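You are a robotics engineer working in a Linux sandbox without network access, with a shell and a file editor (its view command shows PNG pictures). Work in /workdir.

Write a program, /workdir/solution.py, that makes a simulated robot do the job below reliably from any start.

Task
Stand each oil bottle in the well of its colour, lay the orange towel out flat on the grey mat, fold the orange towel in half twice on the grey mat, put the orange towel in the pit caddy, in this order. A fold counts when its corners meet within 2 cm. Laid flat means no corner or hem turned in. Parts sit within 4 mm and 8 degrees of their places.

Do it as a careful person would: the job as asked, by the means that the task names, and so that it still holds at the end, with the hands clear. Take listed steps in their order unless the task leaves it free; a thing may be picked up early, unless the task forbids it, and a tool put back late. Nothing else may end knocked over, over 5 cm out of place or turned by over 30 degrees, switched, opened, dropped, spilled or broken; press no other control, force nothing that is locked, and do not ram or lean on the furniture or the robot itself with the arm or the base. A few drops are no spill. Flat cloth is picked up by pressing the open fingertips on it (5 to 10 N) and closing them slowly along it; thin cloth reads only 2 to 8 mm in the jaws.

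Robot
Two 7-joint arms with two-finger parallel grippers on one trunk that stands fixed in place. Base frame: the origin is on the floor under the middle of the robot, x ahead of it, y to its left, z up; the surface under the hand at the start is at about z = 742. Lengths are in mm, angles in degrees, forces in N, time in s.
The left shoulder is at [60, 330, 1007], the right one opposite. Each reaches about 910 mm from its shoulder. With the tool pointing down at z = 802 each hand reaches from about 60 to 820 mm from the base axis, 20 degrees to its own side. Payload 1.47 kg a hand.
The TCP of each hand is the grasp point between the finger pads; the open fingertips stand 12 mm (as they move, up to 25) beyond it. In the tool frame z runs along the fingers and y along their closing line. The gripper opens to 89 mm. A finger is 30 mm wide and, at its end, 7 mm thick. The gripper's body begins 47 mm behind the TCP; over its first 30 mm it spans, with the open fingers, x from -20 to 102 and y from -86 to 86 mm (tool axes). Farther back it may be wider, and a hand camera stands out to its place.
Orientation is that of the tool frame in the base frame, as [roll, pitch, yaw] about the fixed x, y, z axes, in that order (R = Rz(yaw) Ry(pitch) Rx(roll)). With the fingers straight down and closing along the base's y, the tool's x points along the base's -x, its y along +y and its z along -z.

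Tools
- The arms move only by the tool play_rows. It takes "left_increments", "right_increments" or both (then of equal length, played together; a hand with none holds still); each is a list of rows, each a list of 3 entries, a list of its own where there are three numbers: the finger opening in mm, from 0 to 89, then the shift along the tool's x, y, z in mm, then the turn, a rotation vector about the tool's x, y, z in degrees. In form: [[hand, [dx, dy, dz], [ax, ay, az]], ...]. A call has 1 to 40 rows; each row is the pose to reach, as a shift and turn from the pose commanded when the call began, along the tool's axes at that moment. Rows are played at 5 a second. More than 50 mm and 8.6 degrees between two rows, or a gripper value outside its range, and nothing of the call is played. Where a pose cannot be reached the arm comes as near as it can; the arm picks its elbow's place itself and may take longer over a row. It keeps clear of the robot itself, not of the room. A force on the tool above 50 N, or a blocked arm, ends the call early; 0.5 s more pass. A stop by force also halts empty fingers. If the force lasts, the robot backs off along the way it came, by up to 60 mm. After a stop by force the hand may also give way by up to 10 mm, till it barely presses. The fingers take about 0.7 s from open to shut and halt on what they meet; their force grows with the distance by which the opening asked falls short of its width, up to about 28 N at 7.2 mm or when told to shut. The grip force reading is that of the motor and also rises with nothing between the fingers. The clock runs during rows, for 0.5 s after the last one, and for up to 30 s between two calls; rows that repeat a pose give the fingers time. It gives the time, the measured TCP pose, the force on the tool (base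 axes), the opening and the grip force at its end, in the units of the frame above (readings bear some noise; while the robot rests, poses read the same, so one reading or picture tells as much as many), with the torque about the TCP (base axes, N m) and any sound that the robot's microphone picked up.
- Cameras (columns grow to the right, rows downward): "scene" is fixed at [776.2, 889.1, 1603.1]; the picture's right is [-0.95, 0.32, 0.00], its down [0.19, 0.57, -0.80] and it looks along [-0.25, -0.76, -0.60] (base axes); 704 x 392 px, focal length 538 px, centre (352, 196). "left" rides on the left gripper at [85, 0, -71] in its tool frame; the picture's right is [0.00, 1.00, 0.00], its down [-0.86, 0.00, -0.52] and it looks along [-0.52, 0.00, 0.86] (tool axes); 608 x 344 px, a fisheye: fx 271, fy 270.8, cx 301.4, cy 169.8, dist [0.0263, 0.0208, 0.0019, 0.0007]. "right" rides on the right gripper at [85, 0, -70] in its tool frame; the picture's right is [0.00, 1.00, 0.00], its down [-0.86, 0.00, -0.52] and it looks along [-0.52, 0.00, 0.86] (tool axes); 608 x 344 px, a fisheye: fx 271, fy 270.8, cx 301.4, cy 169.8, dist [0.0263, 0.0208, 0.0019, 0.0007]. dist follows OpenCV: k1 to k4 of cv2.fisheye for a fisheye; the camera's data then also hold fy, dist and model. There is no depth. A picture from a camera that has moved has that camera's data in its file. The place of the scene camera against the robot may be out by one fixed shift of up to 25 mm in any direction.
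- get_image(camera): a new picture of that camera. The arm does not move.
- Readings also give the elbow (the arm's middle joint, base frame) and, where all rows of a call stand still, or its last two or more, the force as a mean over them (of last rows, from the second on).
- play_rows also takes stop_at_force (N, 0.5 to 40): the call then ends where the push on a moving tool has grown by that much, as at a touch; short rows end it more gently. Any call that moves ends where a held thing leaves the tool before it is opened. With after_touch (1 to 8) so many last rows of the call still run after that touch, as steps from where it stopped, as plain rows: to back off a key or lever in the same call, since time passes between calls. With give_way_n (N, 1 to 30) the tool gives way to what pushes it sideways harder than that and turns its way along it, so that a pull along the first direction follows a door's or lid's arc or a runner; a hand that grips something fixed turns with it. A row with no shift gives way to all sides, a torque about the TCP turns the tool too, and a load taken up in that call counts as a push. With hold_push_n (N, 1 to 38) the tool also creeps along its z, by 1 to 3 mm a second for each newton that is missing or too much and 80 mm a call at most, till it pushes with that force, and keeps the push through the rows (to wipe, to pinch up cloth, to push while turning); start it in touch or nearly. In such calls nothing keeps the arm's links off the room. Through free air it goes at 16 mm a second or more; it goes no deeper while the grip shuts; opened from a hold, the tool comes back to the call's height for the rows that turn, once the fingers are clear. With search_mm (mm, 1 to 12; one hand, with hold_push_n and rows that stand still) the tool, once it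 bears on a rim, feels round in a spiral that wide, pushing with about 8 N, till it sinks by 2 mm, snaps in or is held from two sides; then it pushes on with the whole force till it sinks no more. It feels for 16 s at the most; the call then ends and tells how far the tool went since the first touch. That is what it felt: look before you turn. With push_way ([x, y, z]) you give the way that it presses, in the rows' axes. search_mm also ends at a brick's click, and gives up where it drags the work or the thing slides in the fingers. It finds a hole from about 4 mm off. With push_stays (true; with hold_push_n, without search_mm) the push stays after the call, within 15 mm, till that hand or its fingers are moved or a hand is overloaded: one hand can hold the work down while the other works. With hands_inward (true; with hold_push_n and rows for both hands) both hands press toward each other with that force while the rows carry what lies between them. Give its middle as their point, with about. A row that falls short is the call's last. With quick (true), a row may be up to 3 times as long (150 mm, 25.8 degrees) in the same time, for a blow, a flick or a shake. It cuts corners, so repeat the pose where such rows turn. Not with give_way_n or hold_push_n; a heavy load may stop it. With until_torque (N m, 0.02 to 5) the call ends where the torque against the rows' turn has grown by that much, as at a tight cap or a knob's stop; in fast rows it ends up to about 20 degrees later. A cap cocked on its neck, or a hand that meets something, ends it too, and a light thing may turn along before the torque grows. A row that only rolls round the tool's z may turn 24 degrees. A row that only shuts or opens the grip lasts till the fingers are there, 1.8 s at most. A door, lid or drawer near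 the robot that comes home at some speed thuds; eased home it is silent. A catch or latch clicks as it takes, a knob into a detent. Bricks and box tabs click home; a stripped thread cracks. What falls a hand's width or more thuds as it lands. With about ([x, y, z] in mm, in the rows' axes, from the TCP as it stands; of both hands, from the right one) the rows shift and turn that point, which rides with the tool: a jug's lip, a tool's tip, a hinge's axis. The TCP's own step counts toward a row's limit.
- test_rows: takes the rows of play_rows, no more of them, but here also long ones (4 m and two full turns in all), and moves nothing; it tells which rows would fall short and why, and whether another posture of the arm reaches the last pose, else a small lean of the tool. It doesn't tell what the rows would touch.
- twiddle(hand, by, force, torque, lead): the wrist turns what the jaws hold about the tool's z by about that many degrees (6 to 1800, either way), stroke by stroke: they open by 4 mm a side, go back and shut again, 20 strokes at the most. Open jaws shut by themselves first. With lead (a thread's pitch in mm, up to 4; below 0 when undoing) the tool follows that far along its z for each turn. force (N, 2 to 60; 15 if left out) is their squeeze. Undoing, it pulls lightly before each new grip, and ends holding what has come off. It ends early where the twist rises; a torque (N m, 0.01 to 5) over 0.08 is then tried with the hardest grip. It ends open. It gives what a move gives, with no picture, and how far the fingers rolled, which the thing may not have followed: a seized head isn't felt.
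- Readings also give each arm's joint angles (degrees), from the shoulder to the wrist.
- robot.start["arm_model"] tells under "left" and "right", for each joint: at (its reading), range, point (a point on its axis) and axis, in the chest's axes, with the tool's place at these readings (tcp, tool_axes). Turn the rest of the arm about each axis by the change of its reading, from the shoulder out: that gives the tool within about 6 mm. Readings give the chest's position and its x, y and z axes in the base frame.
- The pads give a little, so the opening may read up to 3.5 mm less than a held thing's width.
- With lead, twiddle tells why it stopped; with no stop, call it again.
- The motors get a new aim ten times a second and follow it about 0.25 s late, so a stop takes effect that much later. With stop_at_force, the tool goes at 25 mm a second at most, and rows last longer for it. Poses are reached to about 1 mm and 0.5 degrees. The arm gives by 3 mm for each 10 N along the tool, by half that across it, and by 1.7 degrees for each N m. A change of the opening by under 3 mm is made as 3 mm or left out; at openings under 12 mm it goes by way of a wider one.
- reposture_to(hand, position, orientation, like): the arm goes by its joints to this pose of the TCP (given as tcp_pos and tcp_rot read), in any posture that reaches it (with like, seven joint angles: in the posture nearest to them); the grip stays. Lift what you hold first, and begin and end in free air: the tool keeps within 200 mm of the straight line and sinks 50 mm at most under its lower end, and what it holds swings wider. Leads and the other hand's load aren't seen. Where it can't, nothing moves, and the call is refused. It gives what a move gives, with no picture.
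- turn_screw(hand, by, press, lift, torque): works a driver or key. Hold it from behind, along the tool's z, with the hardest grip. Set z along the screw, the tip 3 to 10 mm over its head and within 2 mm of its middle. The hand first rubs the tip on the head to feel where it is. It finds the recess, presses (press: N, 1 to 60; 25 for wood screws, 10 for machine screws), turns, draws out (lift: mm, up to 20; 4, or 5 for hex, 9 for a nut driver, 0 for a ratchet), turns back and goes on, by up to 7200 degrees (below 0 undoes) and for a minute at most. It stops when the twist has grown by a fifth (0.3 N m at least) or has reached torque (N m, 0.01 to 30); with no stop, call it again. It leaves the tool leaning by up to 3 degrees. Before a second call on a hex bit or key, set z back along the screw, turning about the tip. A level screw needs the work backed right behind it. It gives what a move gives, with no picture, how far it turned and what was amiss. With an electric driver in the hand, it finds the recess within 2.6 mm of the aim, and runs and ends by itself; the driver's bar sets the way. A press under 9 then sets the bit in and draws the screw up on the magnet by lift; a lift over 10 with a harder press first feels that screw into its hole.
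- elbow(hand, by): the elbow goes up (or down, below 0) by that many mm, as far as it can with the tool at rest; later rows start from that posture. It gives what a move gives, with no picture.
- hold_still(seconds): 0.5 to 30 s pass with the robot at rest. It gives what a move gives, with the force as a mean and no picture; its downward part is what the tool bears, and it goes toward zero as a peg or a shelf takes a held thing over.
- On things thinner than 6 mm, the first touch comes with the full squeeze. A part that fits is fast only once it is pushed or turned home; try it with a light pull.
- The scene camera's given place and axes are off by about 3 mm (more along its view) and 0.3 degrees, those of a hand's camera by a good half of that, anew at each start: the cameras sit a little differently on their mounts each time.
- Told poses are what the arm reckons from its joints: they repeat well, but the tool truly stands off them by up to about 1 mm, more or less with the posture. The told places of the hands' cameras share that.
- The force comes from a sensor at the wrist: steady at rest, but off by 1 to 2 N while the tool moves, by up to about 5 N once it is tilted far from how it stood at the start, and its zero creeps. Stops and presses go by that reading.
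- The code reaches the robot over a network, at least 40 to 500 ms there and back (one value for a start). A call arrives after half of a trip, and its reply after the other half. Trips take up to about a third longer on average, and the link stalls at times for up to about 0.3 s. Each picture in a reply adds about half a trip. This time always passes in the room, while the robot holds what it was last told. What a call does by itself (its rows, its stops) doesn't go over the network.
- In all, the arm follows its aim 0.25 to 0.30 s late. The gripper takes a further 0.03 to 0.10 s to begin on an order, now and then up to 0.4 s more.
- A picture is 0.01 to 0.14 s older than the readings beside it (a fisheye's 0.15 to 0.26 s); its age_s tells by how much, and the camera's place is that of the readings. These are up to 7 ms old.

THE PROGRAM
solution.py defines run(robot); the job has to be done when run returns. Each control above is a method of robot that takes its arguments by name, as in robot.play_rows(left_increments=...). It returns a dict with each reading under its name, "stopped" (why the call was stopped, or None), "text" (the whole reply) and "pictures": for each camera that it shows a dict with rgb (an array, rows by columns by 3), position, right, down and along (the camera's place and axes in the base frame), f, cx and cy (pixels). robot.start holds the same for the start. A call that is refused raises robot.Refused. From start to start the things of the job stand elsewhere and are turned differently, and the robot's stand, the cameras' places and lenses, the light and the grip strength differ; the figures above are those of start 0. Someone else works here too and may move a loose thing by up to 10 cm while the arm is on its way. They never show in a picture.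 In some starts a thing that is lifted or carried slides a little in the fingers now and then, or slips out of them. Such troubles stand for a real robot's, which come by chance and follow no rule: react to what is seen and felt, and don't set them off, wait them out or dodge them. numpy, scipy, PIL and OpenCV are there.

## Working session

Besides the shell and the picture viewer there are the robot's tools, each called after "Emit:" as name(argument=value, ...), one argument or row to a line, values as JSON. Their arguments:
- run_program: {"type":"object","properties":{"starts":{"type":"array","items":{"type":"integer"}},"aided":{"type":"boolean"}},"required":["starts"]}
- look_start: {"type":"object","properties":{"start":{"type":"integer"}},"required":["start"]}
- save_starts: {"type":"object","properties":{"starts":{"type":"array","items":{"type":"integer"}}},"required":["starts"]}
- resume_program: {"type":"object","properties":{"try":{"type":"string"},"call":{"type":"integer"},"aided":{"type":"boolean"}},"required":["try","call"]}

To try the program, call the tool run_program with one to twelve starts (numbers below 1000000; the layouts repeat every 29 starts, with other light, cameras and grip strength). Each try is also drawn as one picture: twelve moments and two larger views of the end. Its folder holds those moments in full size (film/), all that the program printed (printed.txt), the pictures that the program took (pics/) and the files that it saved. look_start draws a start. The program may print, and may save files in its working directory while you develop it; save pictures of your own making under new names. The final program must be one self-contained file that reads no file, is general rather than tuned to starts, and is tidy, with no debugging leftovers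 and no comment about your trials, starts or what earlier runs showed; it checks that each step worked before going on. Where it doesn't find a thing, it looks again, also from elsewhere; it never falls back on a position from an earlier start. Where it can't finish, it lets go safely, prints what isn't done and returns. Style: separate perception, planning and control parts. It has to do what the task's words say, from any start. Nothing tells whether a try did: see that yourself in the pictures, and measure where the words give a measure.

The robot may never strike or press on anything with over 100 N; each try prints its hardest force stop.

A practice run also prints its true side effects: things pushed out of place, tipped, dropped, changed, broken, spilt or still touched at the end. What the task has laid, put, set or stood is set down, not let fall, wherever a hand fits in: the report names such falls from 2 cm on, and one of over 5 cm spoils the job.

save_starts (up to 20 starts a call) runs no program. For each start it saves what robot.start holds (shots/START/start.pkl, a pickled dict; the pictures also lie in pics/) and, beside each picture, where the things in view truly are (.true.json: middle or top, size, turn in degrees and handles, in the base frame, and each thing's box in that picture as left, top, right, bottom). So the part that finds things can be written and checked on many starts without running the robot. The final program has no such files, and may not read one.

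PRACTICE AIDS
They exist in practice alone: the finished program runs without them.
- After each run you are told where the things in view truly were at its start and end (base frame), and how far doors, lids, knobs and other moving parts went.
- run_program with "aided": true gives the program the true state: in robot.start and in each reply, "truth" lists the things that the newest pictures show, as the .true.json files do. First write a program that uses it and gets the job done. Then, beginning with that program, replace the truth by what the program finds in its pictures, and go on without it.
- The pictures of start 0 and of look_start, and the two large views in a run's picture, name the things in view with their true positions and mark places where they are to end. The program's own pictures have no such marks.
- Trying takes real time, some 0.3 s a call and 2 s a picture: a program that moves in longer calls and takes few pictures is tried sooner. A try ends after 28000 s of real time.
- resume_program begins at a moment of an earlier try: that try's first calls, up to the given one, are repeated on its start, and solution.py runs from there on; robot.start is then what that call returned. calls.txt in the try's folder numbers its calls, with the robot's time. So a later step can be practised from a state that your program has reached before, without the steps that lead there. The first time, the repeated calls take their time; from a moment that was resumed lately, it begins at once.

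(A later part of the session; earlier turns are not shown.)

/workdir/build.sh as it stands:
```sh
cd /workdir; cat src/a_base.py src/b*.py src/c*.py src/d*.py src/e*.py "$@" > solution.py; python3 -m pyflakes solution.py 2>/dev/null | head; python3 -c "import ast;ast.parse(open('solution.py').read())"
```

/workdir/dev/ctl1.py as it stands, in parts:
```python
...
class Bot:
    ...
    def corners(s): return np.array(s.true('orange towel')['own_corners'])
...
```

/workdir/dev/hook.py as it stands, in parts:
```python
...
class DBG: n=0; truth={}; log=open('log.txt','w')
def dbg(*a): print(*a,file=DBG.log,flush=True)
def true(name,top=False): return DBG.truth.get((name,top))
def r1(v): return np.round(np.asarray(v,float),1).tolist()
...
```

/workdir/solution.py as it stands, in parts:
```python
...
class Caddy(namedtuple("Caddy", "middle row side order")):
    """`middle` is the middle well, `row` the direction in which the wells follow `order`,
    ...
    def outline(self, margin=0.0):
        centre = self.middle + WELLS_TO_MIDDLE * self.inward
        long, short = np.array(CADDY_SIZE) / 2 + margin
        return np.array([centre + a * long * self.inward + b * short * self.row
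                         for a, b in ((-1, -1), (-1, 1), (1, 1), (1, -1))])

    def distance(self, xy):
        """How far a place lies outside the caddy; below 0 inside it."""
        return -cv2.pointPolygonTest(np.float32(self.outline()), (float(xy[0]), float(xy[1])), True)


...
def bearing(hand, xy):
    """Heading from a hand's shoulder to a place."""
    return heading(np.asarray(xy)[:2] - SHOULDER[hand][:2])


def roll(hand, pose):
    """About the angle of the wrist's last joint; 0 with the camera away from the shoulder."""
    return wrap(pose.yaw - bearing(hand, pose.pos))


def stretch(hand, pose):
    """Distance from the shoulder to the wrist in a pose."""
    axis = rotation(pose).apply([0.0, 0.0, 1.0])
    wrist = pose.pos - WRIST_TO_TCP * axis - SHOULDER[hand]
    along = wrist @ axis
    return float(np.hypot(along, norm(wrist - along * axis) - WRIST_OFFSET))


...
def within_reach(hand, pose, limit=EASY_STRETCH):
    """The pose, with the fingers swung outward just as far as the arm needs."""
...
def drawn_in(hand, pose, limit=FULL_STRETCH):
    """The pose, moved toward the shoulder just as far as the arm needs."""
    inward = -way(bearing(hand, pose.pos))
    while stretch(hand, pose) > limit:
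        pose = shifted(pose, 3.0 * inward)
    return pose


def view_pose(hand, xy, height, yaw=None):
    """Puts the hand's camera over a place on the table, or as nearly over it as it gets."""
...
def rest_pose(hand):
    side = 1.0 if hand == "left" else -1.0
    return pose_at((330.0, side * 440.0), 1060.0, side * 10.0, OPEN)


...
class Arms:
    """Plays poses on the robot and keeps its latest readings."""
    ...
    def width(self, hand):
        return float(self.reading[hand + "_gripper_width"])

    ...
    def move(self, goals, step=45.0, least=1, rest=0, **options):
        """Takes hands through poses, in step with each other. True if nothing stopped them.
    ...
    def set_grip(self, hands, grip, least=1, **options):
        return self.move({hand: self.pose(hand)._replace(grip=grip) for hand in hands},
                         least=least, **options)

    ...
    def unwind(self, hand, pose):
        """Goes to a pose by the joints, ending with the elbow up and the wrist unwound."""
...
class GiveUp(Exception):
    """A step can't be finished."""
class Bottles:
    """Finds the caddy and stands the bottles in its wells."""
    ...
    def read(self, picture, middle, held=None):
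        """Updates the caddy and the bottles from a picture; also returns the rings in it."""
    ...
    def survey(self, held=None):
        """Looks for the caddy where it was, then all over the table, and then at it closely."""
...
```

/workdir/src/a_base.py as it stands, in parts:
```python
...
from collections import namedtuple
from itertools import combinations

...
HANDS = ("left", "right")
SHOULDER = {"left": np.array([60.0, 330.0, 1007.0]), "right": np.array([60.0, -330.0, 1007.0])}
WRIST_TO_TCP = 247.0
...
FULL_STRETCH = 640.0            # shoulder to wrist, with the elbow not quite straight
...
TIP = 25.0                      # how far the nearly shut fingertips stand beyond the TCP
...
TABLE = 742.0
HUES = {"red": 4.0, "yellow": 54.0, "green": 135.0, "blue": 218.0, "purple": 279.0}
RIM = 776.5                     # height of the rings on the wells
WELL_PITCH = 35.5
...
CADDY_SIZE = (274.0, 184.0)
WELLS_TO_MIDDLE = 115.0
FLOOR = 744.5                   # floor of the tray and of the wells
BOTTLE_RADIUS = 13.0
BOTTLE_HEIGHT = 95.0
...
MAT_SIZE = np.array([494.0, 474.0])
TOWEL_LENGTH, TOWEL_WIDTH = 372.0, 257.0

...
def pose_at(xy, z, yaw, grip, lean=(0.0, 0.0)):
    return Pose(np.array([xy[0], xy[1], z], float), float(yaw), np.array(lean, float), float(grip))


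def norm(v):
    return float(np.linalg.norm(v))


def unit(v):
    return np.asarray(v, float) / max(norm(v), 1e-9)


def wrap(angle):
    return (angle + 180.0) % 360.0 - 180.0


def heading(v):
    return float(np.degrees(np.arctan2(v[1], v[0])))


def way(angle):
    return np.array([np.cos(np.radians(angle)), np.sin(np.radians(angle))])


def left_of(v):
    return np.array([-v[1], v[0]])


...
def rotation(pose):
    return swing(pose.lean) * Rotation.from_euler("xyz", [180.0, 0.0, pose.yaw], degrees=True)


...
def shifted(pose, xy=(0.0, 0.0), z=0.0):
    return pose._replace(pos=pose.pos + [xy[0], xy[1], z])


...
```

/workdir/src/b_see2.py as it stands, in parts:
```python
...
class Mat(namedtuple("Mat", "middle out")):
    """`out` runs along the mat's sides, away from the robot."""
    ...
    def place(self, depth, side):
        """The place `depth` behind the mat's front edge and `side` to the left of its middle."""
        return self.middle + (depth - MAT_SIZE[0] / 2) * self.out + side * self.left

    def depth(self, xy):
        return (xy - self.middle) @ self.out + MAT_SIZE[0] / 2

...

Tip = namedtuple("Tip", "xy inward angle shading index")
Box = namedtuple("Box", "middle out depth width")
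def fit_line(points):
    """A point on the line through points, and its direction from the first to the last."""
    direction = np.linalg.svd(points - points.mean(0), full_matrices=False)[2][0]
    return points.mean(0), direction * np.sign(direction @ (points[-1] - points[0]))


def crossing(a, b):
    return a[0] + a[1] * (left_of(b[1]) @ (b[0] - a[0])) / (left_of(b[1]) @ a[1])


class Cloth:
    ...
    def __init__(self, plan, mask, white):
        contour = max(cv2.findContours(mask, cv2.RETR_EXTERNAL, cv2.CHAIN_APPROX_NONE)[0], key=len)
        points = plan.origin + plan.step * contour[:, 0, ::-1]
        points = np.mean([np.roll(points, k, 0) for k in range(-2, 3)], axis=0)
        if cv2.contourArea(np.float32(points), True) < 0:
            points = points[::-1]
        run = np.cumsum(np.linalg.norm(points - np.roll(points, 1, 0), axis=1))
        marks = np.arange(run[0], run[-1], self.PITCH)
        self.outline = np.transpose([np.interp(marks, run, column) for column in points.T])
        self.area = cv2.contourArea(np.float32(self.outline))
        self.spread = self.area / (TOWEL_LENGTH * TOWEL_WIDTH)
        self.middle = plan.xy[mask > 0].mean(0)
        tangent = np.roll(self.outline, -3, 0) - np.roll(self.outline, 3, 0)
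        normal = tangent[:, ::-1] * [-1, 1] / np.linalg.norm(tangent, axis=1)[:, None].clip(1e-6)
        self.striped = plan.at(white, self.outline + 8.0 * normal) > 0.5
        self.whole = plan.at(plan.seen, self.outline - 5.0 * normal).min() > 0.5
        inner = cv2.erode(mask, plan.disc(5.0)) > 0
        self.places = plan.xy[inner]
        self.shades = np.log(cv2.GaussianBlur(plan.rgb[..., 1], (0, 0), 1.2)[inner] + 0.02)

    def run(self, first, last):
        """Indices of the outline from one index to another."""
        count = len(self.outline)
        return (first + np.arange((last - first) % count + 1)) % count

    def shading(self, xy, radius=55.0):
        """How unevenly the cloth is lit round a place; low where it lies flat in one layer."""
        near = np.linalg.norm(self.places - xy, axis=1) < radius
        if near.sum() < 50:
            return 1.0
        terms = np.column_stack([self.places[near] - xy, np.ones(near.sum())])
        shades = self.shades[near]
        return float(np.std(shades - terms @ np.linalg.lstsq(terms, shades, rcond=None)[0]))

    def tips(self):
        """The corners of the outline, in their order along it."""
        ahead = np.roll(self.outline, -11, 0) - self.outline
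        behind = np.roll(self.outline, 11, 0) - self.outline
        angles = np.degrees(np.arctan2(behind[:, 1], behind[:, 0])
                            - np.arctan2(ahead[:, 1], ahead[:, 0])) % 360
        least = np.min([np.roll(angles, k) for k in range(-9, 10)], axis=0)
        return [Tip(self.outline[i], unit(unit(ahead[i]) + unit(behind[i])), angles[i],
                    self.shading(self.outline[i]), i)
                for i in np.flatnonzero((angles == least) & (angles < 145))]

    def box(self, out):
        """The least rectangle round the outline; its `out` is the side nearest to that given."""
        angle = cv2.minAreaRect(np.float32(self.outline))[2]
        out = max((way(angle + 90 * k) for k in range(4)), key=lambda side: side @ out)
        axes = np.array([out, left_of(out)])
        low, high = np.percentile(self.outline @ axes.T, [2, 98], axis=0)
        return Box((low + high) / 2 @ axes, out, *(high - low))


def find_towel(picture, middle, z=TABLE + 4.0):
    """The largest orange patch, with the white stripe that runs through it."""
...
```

View /workdir/pics/m.png

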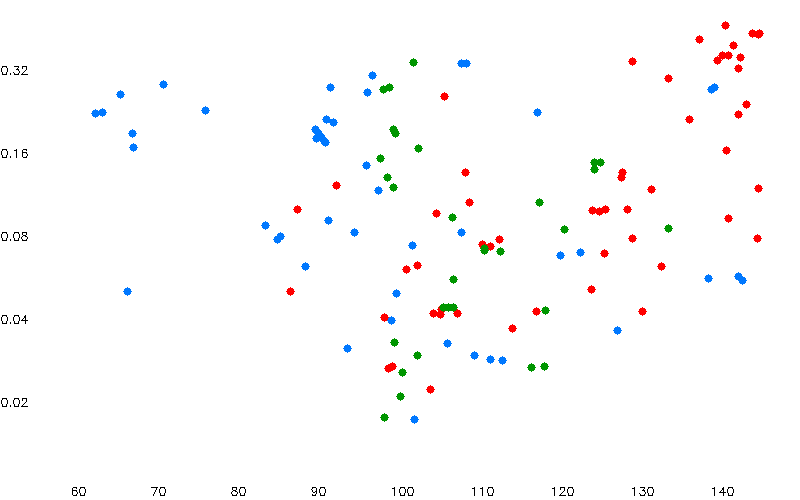

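```bash
cd /workdir && python3 - <<'EOF'
s=open('src/b_see2.py').read()
a=s.index('        inner = cv2.erode(mask'); b=s.index('    def run(self')
s=s[:a]+'\n'+s[b:]
a=s.index('    def shading('); b=s.index('    def tips(self')
s=s[:a]+s[b:]
s=s.replace('"xy inward angle shading index"','"xy inward angle index"')
s=s.replace('''angles[i],
                    self.shading(self.outline[i]), i)''','angles[i], i)')
s=s.replace('''    def box(self, out):''','''    def short_hems(self):
        """Pairs of corners (left hand, right hand, seen from outside) of a hem that lies flat."""
        tips = [tip for tip in self.tips() if 88 < tip.angle < 114]
        hems = []
        for first, second in zip(tips, tips[1:] + tips[:1]):
            edge = self.outline[self.run(first.index, second.index)]
            if not 235 < norm(second.xy - first.xy) < 272:
                continue
            line = fit_line(edge[5:-5])
            if np.abs((edge - line[0]) @ left_of(line[1])).max() > 9.0:
                continue
            before = self.outline[self.run(first.index - 35, first.index - 5)]
            after = self.outline[self.run(second.index + 5, second.index + 35)]
            if all(abs(fit_line(side)[1] @ line[1]) < 0.3 for side in (before, after)):
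                hems.append((crossing(fit_line(edge[5:40]), fit_line(before)),
                             crossing(fit_line(edge[-40:-5]), fit_line(after))))
        return hems

    def box(self, out):''')
open('src/b_see2.py','w').write(s)
EOF
cat > src/c_plan2.py <<'EOF'
# ---------------------------------------------------------------------------- clearances

def balls(hand, pose):
    """Centres and radii of balls that cover a hand, its wrist and its forearm."""
    finger = pose.grip / 2 + 2.0
    shape = np.array([[0, -finger, 5, 16], [0, finger, 5, 16], [0, -finger - 6, -28, 20],
                      [0, finger + 6, -28, 20], [0, -62, -66, 25], [0, 62, -66, 25],
                      [0, 0, -72, 32], [45, 0, -72, 27], [82, 0, -72, 26], [0, 0, -135, 50],
                      [0, 0, -190, 50], [0, 0, -WRIST_TO_TCP, 60]], float)
    centres = pose.pos + rotation(pose).apply(shape[:, :3])
    back = [*-way(bearing(hand, centres[-1])), 0.35]
    forearm = centres[-1] + np.outer([76, 150, 225, 300], back)
    return np.vstack([centres, forearm]), np.append(shape[:, 3], [62.0] * 4)


def gap_between(poses):
    """The clearance between the two arms."""
    (a, a_radii), (b, b_radii) = (balls(hand, poses[hand]) for hand in HANDS)
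    return float((np.linalg.norm(a[:, None] - b, axis=2) - a_radii[:, None] - b_radii).min())


def gap_to_caddy(caddy, hand, pose):
    """The clearance between an arm and the caddy with its bottles in their wells."""
    centres, radii = balls(hand, pose)
    offsets = (centres[:, :2] - caddy.middle) @ np.transpose([caddy.inward, caddy.row])
    to_walls = np.abs(offsets - [WELLS_TO_MIDDLE, 0.0]) - np.array(CADDY_SIZE) / 2
    to_bottles = np.abs(offsets) - [BOTTLE_RADIUS, 2 * WELL_PITCH + BOTTLE_RADIUS]
    gaps = [np.linalg.norm(np.column_stack([level, centres[:, 2] - top]).clip(0), axis=1)
            for level, top in ((to_walls, RIM + 4.0), (to_bottles, FLOOR + BOTTLE_HEIGHT))]
    return float((np.minimum(*gaps) - radii).min())


def awkwardness(caddy, hand, pose):
    """The cost of a pose; over 10 where the arm can't take it or would come near the caddy."""
    too_near = 205.0 - norm(pose.pos[:2] - SHOULDER[hand][:2])
    return (norm(pose.lean) / 25.0 + (abs(roll(hand, pose)) / 150.0) ** 4
            + max(abs(roll(hand, pose)) - 145.0, 0.0) + max(too_near, 0.0)
            + max(stretch(hand, pose) - FULL_STRETCH, 0.0)
            + 2.0 * max(12.0 - gap_to_caddy(caddy, hand, pose), 0.0))


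# -------------------------------------------------------------------------------- towel

Pinch = namedtuple("Pinch", "pose slide")
Pinch.__doc__ = "The open hand on the cloth, and the way that it slides while it shuts."
Hold = namedtuple("Hold", "span ends")
Hold.__doc__ = "How far apart the hands could draw the towel, and where they let go of it."


def pinch_at(hand, xy, yaw, opening, slide=(0.0, 0.0), lean=(0.0, 0.0)):
    pose = within_reach(hand, pose_at(xy, TABLE + TIP, yaw, opening, lean), FULL_STRETCH - 5.0)
    axis = rotation(pose).apply([0.0, 0.0, 1.0])
    return Pinch(pose._replace(pos=np.append(xy, TABLE) - TIP * axis), np.array(slide, float))


def tip_pinches(caddy, mat, hand, tip):
    """Ways in which a hand can straddle a tip of the towel, with their costs."""
    xy, opening = tip.xy + 18.0 * tip.inward, 56.0
    for _ in range(12):
        if mat.depth(xy) - abs(left_of(tip.inward) @ mat.out) * opening / 2 < -12.0:
            xy, opening = xy + 3.0 * tip.inward, min(opening + 5.0, 86.0)
    moved = norm(xy - tip.xy) - 18.0
    options = [pinch_at(hand, xy, heading(tip.inward) + turn, opening, lean=lean * tip.inward)
               for turn in (0.0, 180.0) for lean in (0.0, 18.0, -18.0)]
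    return [(awkwardness(caddy, hand, pinch.pose) + moved / 20.0, pinch) for pinch in options]


def promise(left, right, last):
    """How likely two tips are the ends of a short hem; the more so, the higher.

    Sharp tips are mostly true corners. After a hold across a diagonal, a corner that was held
    and one that hung down share a hem; after any other hold, the two that hung down do.
    """
    span = norm(left.xy - right.xy)
    held = [last is not None and min(norm(tip.xy - end) for end in last.ends) < 75.0
            for tip in (left, right)]
    blunt = [max(tip.angle - 98.0, 0.0) / 14.0 for tip in (left, right)]
    if last is None:
        return -sum(blunt) + span / 100.0
    if last.span > 370.0:
        blunt = [min(b, 0.5) if was_held else b for b, was_held in zip(blunt, held)]
        return -sum(blunt) - 4.0 * (sum(held) != 1) - max(span - 262.0, 0.0) / 12.0
    if last.span > 280.0:
        return -sum(blunt) - 2.0 * (sum(held) != 1) - max(span - 262.0, 0.0) / 12.0
    return -sum(blunt) - 2.0 * sum(held) - max(200.0 - span, 0.0) / 50.0


def plan_tips(caddy, mat, cloth, last):
    """Pinches for both hands on the two most promising tips that they can take together."""
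    tips = cloth.tips()
    options = {hand: [tip_pinches(caddy, mat, hand, tip) for tip in tips] for hand in HANDS}
    best, plan = -12.0, None
    for i, j in permutations(range(len(tips)), 2):
        if (tips[i].xy - tips[j].xy) @ mat.left < 0 or norm(tips[i].xy - tips[j].xy) < 110.0:
            continue
        for (cost, left), (more, right) in product(options["left"][i], options["right"][j]):
            worth = promise(tips[i], tips[j], last) - 0.6 * (cost + more)
            if worth > best and gap_between({"left": left.pose, "right": right.pose}) > 8.0:
                best, plan = worth, {"left": left, "right": right}
    dbg('tips',[(r1(t.xy),round(t.angle)) for t in tips],round(best,1))
    return plan


def plan_hem(caddy, mat, cloth):
    """Pinches on the corners of a short hem that lies flat and faces the robot."""
    for left, right in cloth.short_hems():
        across = unit(left - right)
        inward = -left_of(across)
        plan = {hand: pinch_at(hand, corner + 13.0 * inward + 20.0 * along, heading(inward), 42.0, 16.0 * along)
                for hand, corner, along in (("left", left, -across), ("right", right, across))}
        poses = {hand: pinch.pose for hand, pinch in plan.items()}
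        if (inward @ mat.out > 0.4 and gap_between(poses) > 8.0
                and min(mat.depth(pose.pos[:2]) for pose in poses.values()) > -5.0
                and all(awkwardness(caddy, hand, poses[hand]) < 3.0 for hand in HANDS)):
            return plan
    return None


class Pair(namedtuple("Pair", "yaws span out")):
    """Two hands that hold the towel `span` apart, across the heading `out`; `yaws` gives the
    yaw of each against that heading."""

    def at(self, middle, z):
        across = left_of(way(self.out)) * self.span / 2
        return {hand: within_reach(hand, pose_at(middle + side * across, z, self.out + self.yaws[hand], 0.0))
                for hand, side in zip(HANDS, (1.0, -1.0))}

    def path(self, stops):
        poses = [self.at(middle, z) for middle, z in stops]
        return {hand: [pose[hand] for pose in poses] for hand in HANDS}


def pair_of(poses):
    across = poses["left"].pos[:2] - poses["right"].pos[:2]
    out = heading(across) - 90.0
    return Pair({hand: wrap(pose.yaw - out) for hand, pose in poses.items()}, norm(across), out)


def plan_trail(caddy, mat, pair):
    """A pair of hands and its way, such that the hanging towel is laid away from the robot."""
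    hang = min(TOWEL_LENGTH * TOWEL_WIDTH / (pair.span + 45.0), TOWEL_LENGTH) - 15.0
    out = heading(mat.out) - (20.0 if pair.span > 280.0 else 0.0)
    travel = min(hang, 255.0)
    for span in np.arange(pair.span, 150.0, -10.0):
        laying = pair._replace(span=span, out=out)
        for side in range(40, -141, -20):
            end = mat.place(45.0 + travel * way(out) @ mat.out, side)
            poses = laying.at(end, TABLE + 45.0)
            if (mat.side(poses["right"].pos[:2]) > -195.0
                    and caddy.distance(poses["left"].pos) > 60.0
                    and gap_to_caddy(caddy, "left", poses["left"]._replace(grip=60.0)) > 15.0
                    and norm(poses["left"].lean) < 32.0):
                start, top = end - travel * way(out), TABLE + TIP + hang
                return laying, [(start, CARRY), (start, top), (end, top - travel + 25.0),
                                (end, TABLE + 45.0)]
    return None


def flat_side(caddy, mat):
    """How far to the left of the mat's middle the flat towel can lie, clear of the caddy."""
    for side in range(70, -91, -5):
        hem = np.linspace(*(mat.place(depth, side + TOWEL_WIDTH / 2) for depth in (45.0, 420.0)), 20)
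        if min(caddy.distance(xy) for xy in hem) > 30.0:
            break
    return float(side)


EOF
cat > src/e_towel.py <<'EOF'
class Towel:
    """Spreads the towel on the mat, folds it twice and puts it in the caddy."""

    def __init__(self, arms, caddy):
        self.arms, self.caddy = arms, caddy
        self.mat = None
        self.cloth = None

    def find_mat(self):
        self.arms.move({"left": rest_pose("left")})
        for xy in ((560.0, -230.0), (560.0, -80.0), (480.0, -380.0)):
            self.mat = find_mat(self.arms.look("right", view_pose("right", xy, 470.0, 0.0)), xy)
            if self.mat:
                return
        raise GiveUp("the mat was not found")

    def view(self, xy, height):
        hand, other = HANDS if self.mat.side(xy) > 170.0 else HANDS[::-1]
        yaw = heading(self.mat.out) + (90.0 if hand == "right" else 0.0)
        pose = view_pose(hand, xy + 0.06 * height * way(yaw), height, yaw)
        if gap_between({hand: pose, other: self.arms.pose(other)}) < 150.0 or self.arms.pose(other).pos[2] < 1000.0:
            self.arms.move({other: rest_pose(other)})
        return find_towel(self.arms.look(hand, pose), xy)

    def look(self, xy, height=480.0):
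        """Finds the whole towel: near xy if it is there, else on the mat or beside it."""
        places = [xy] + [self.mat.place(*p) for p in ((200.0, 0.0), (100.0, 400.0), (150.0, 250.0))]
        for xy in places:
            cloth = self.view(xy, height)
            if cloth and not cloth.whole:
                cloth = self.view(cloth.middle, height + 50.0)
            if cloth and cloth.whole:
                self.cloth = cloth
                return cloth
            height = 480.0
        raise GiveUp("the towel was not found")

    def held(self, hand):
        return self.arms.width(hand) > 1.5

    def pinch(self, pinches, force=7.0, hover=60.0):
        """Presses the open fingertips on the cloth and shuts them. True if all hands hold it."""
        arms = self.arms
        poses = {hand: pinch.pose for hand, pinch in pinches.items()}
        high = {hand: drawn_in(hand, shifted(pose, z=200.0)) for hand, pose in poses.items()}
        for hand in sorted(high, reverse=True):
            arms.move({hand: high[hand]})
        arms.move({hand: shifted(pose, z=hover) for hand, pose in poses.items()})
        for hand, pose in poses.items():
            arms.move({hand: shifted(pose, z=-12.0)}, step=5.0, stop_at_force=2.5)
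        arms.move({hand: arms.pose(hand) for hand in poses}, least=3, hold_push_n=force)
        arms.move({hand: shifted(arms.pose(hand), pinch.slide)._replace(grip=0.0)
                   for hand, pinch in pinches.items()}, least=6, hold_push_n=force)
        return all(self.held(hand) and arms.width(hand) < 30.0 for hand in pinches)

    def let_go(self, hands, opening=56.0):
        self.arms.set_grip(hands, opening, least=3)
        self.arms.move({hand: drawn_in(hand, shifted(self.arms.pose(hand), z=150.0)) for hand in hands}, step=25.0)

    def hang(self, side):
        """Lifts the towel to the mat's front and draws it taut; returns the pair of hands."""
        arms = self.arms
        pair = pair_of({hand: arms.pose(hand) for hand in HANDS})
        middle = (arms.pose("left").pos + arms.pose("right").pos)[:2] / 2
        arms.move(pair.path([(middle, TABLE + 200.0)]), step=25.0)
        pair = pair._replace(out=heading(self.mat.out))
        while gap_between(pair.at(middle, CARRY)) < 8.0:
            pair = pair._replace(span=pair.span + 5.0)
        front = self.mat.place(110.0, side)
        arms.move(pair.path([((middle + front) / 2, CARRY), (front, CARRY)]), step=30.0)
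        arms.move(pair._replace(span=440.0).at(front, CARRY), step=3.0, stop_at_force=2.0)
        return pair._replace(span=norm(arms.pose("left").pos - arms.pose("right").pos) - 6.0)

    def trail(self, pair):
        """Lays the hanging towel away from the robot, so that its free end comes to lie near."""
        laying, stops = plan_trail(self.caddy, self.mat, pair)
        self.arms.move(laying.path(stops[:1]), step=30.0, rest=4)
        self.arms.move(laying.path(stops[1:]), step=20.0)
        hold = Hold(pair.span, [self.arms.pose(hand).pos[:2] for hand in HANDS])
        self.let_go(HANDS)
        return hold, (stops[0][0] + stops[-1][0]) / 2

    def lay(self, pair, side):
        """Lays the towel that hangs by a short hem toward the robot."""
        def stops(*places):
            return pair.path([(self.mat.place(45.0 + depth, side), z) for depth, z in places])

        self.arms.move(stops((380.0, 1135.0)), step=30.0, rest=5)
        self.arms.move(stops((290.0, 1040.0), (200.0, 950.0), (100.0, 855.0), (20.0, 784.0), (0.0, 772.0)), step=20.0)
        self.let_go(HANDS, 44.0)

    def is_flat(self):
        box = self.cloth.box(self.mat.out)
        return box.depth > 355 and box.width > 245 and self.cloth.spread > 0.96 and len(self.cloth.short_hems()) == 2

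    def spread(self):
        last, xy = None, self.mat.place(100.0, 400.0)
        for turn in range(ROUNDS):
            cloth = self.look(xy)
            print(f'[{DBG.n}] {cloth.spread:.2f}', end=' ')
            if self.is_flat():
                print('FLAT'); return
            side = flat_side(self.caddy, self.mat)
            hem = plan_hem(self.caddy, self.mat, cloth)
            pinches = hem or plan_tips(self.caddy, self.mat, cloth, last)
            if not pinches:
                print('no plan'); return
            oc = np.array(true('orange towel')['own_corners'])[:, :2]
            for h, p in pinches.items():
                d = np.linalg.norm(oc - p.pose.pos[:2], axis=1); print(d.argmin() if d.min() < 50 else 'x', end='')
            dbg('PINCH', {h: (r1(p.pose.pos), round(p.pose.yaw), r1(p.pose.lean)) for h, p in pinches.items()})
            if not self.pinch(pinches):
                print(' missed;', end=' ')
                self.let_go(HANDS); xy = cloth.middle
                continue
            pair = self.hang(min(side, 0.0))
            print('H' if hem else '', round(pair.span), end='; ')
            if hem and pair.span < 240.0:
                self.lay(pair, side)
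                last, xy = None, self.mat.place(230.0, side)
            else:
                last, xy = self.trail(pair)
        print(f'{self.look(xy).spread:.2f}', self.is_flat())


EOF
sed -i 's/^from itertools import combinations/from itertools import combinations, permutations, product/; s/^TOWEL_LENGTH, TOWEL_WIDTH = 372.0, 257.0/&\nCARRY = 1160.0                  # height at which a hand carries the hanging towel/' src/a_base.py
cat > dev/e34.py <<'EOF'
ROUNDS=5
def run(robot):
    A=Arms(robot)
    A.unwind('right',rest_pose('right')); A.unwind('left',rest_pose('left'))
    B=Bottles(A); B.survey()
    T=Towel(A,B.caddy); T.find_mat(); T.spread()
EOF
sh build.sh dev/e34.py dev/hook.py; python3 -c "import pyflakes" ; cat > dev/dry.py <<'EOF'
import sys,glob,pickle,os,time; sys.path.insert(0,'/workdir'); os.chdir('/tmp')
from solution import *
d=pickle.load(open(sorted(glob.glob('/workdir/runs/028_start1/v_*'))[-1],'rb')); p=d['pic']
c=find_towel(p,p['position'][:2]); mat=Mat(np.array([465.,-255]),way(0)); cad=Caddy(np.array([603.,115]),way(14),-1,tuple(HUES))
t=time.time(); print(plan_tips(cad,mat,c,Hold(410,[np.array([470,-200]),np.array([470,-460])])),time.time()-t, plan_hem(cad,mat,c),flat_side(cad,mat))
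print(plan_trail(cad,mat,Pair({'left':0,'right':0},410,0)))
EOF
python3 dev/dry.py
```

```text
{'left': Pinch(pose=Pose(pos=array([ 478.70560221, -157.05462236,  767.        ]), yaw=35.78778001488311, lean=array([ 0., -0.]), grip=56.0), slide=array([0., 0.])), 'right': Pinch(pose=Pose(pos=array([ 360.50293391, -201.79053185,  765.77641291]), yaw=-24.96923447829617, lean=array([16.31762254, -7.5983679 ]), grip=56.0), slide=array([0., 0.]))} 0.0440678596496582 None -55.0
(Pair(yaws={'left': 0, 'right': 0}, span=np.float64(330.0), out=-20.0), [(array([ 263.        , -208.26548065]), 1160.0), (array([ 263.        , -208.26548065]), 962.1186813186813), (array([ 446.35158501, -275.        ]), 792.0), (array([ 446.35158501, -275.        ]), 787.0)])Traceback (most recent call last):
  File "<string>", line 1, in <module>
    import pyflakes
ModuleNotFoundError: No module named 'pyflakes'
```

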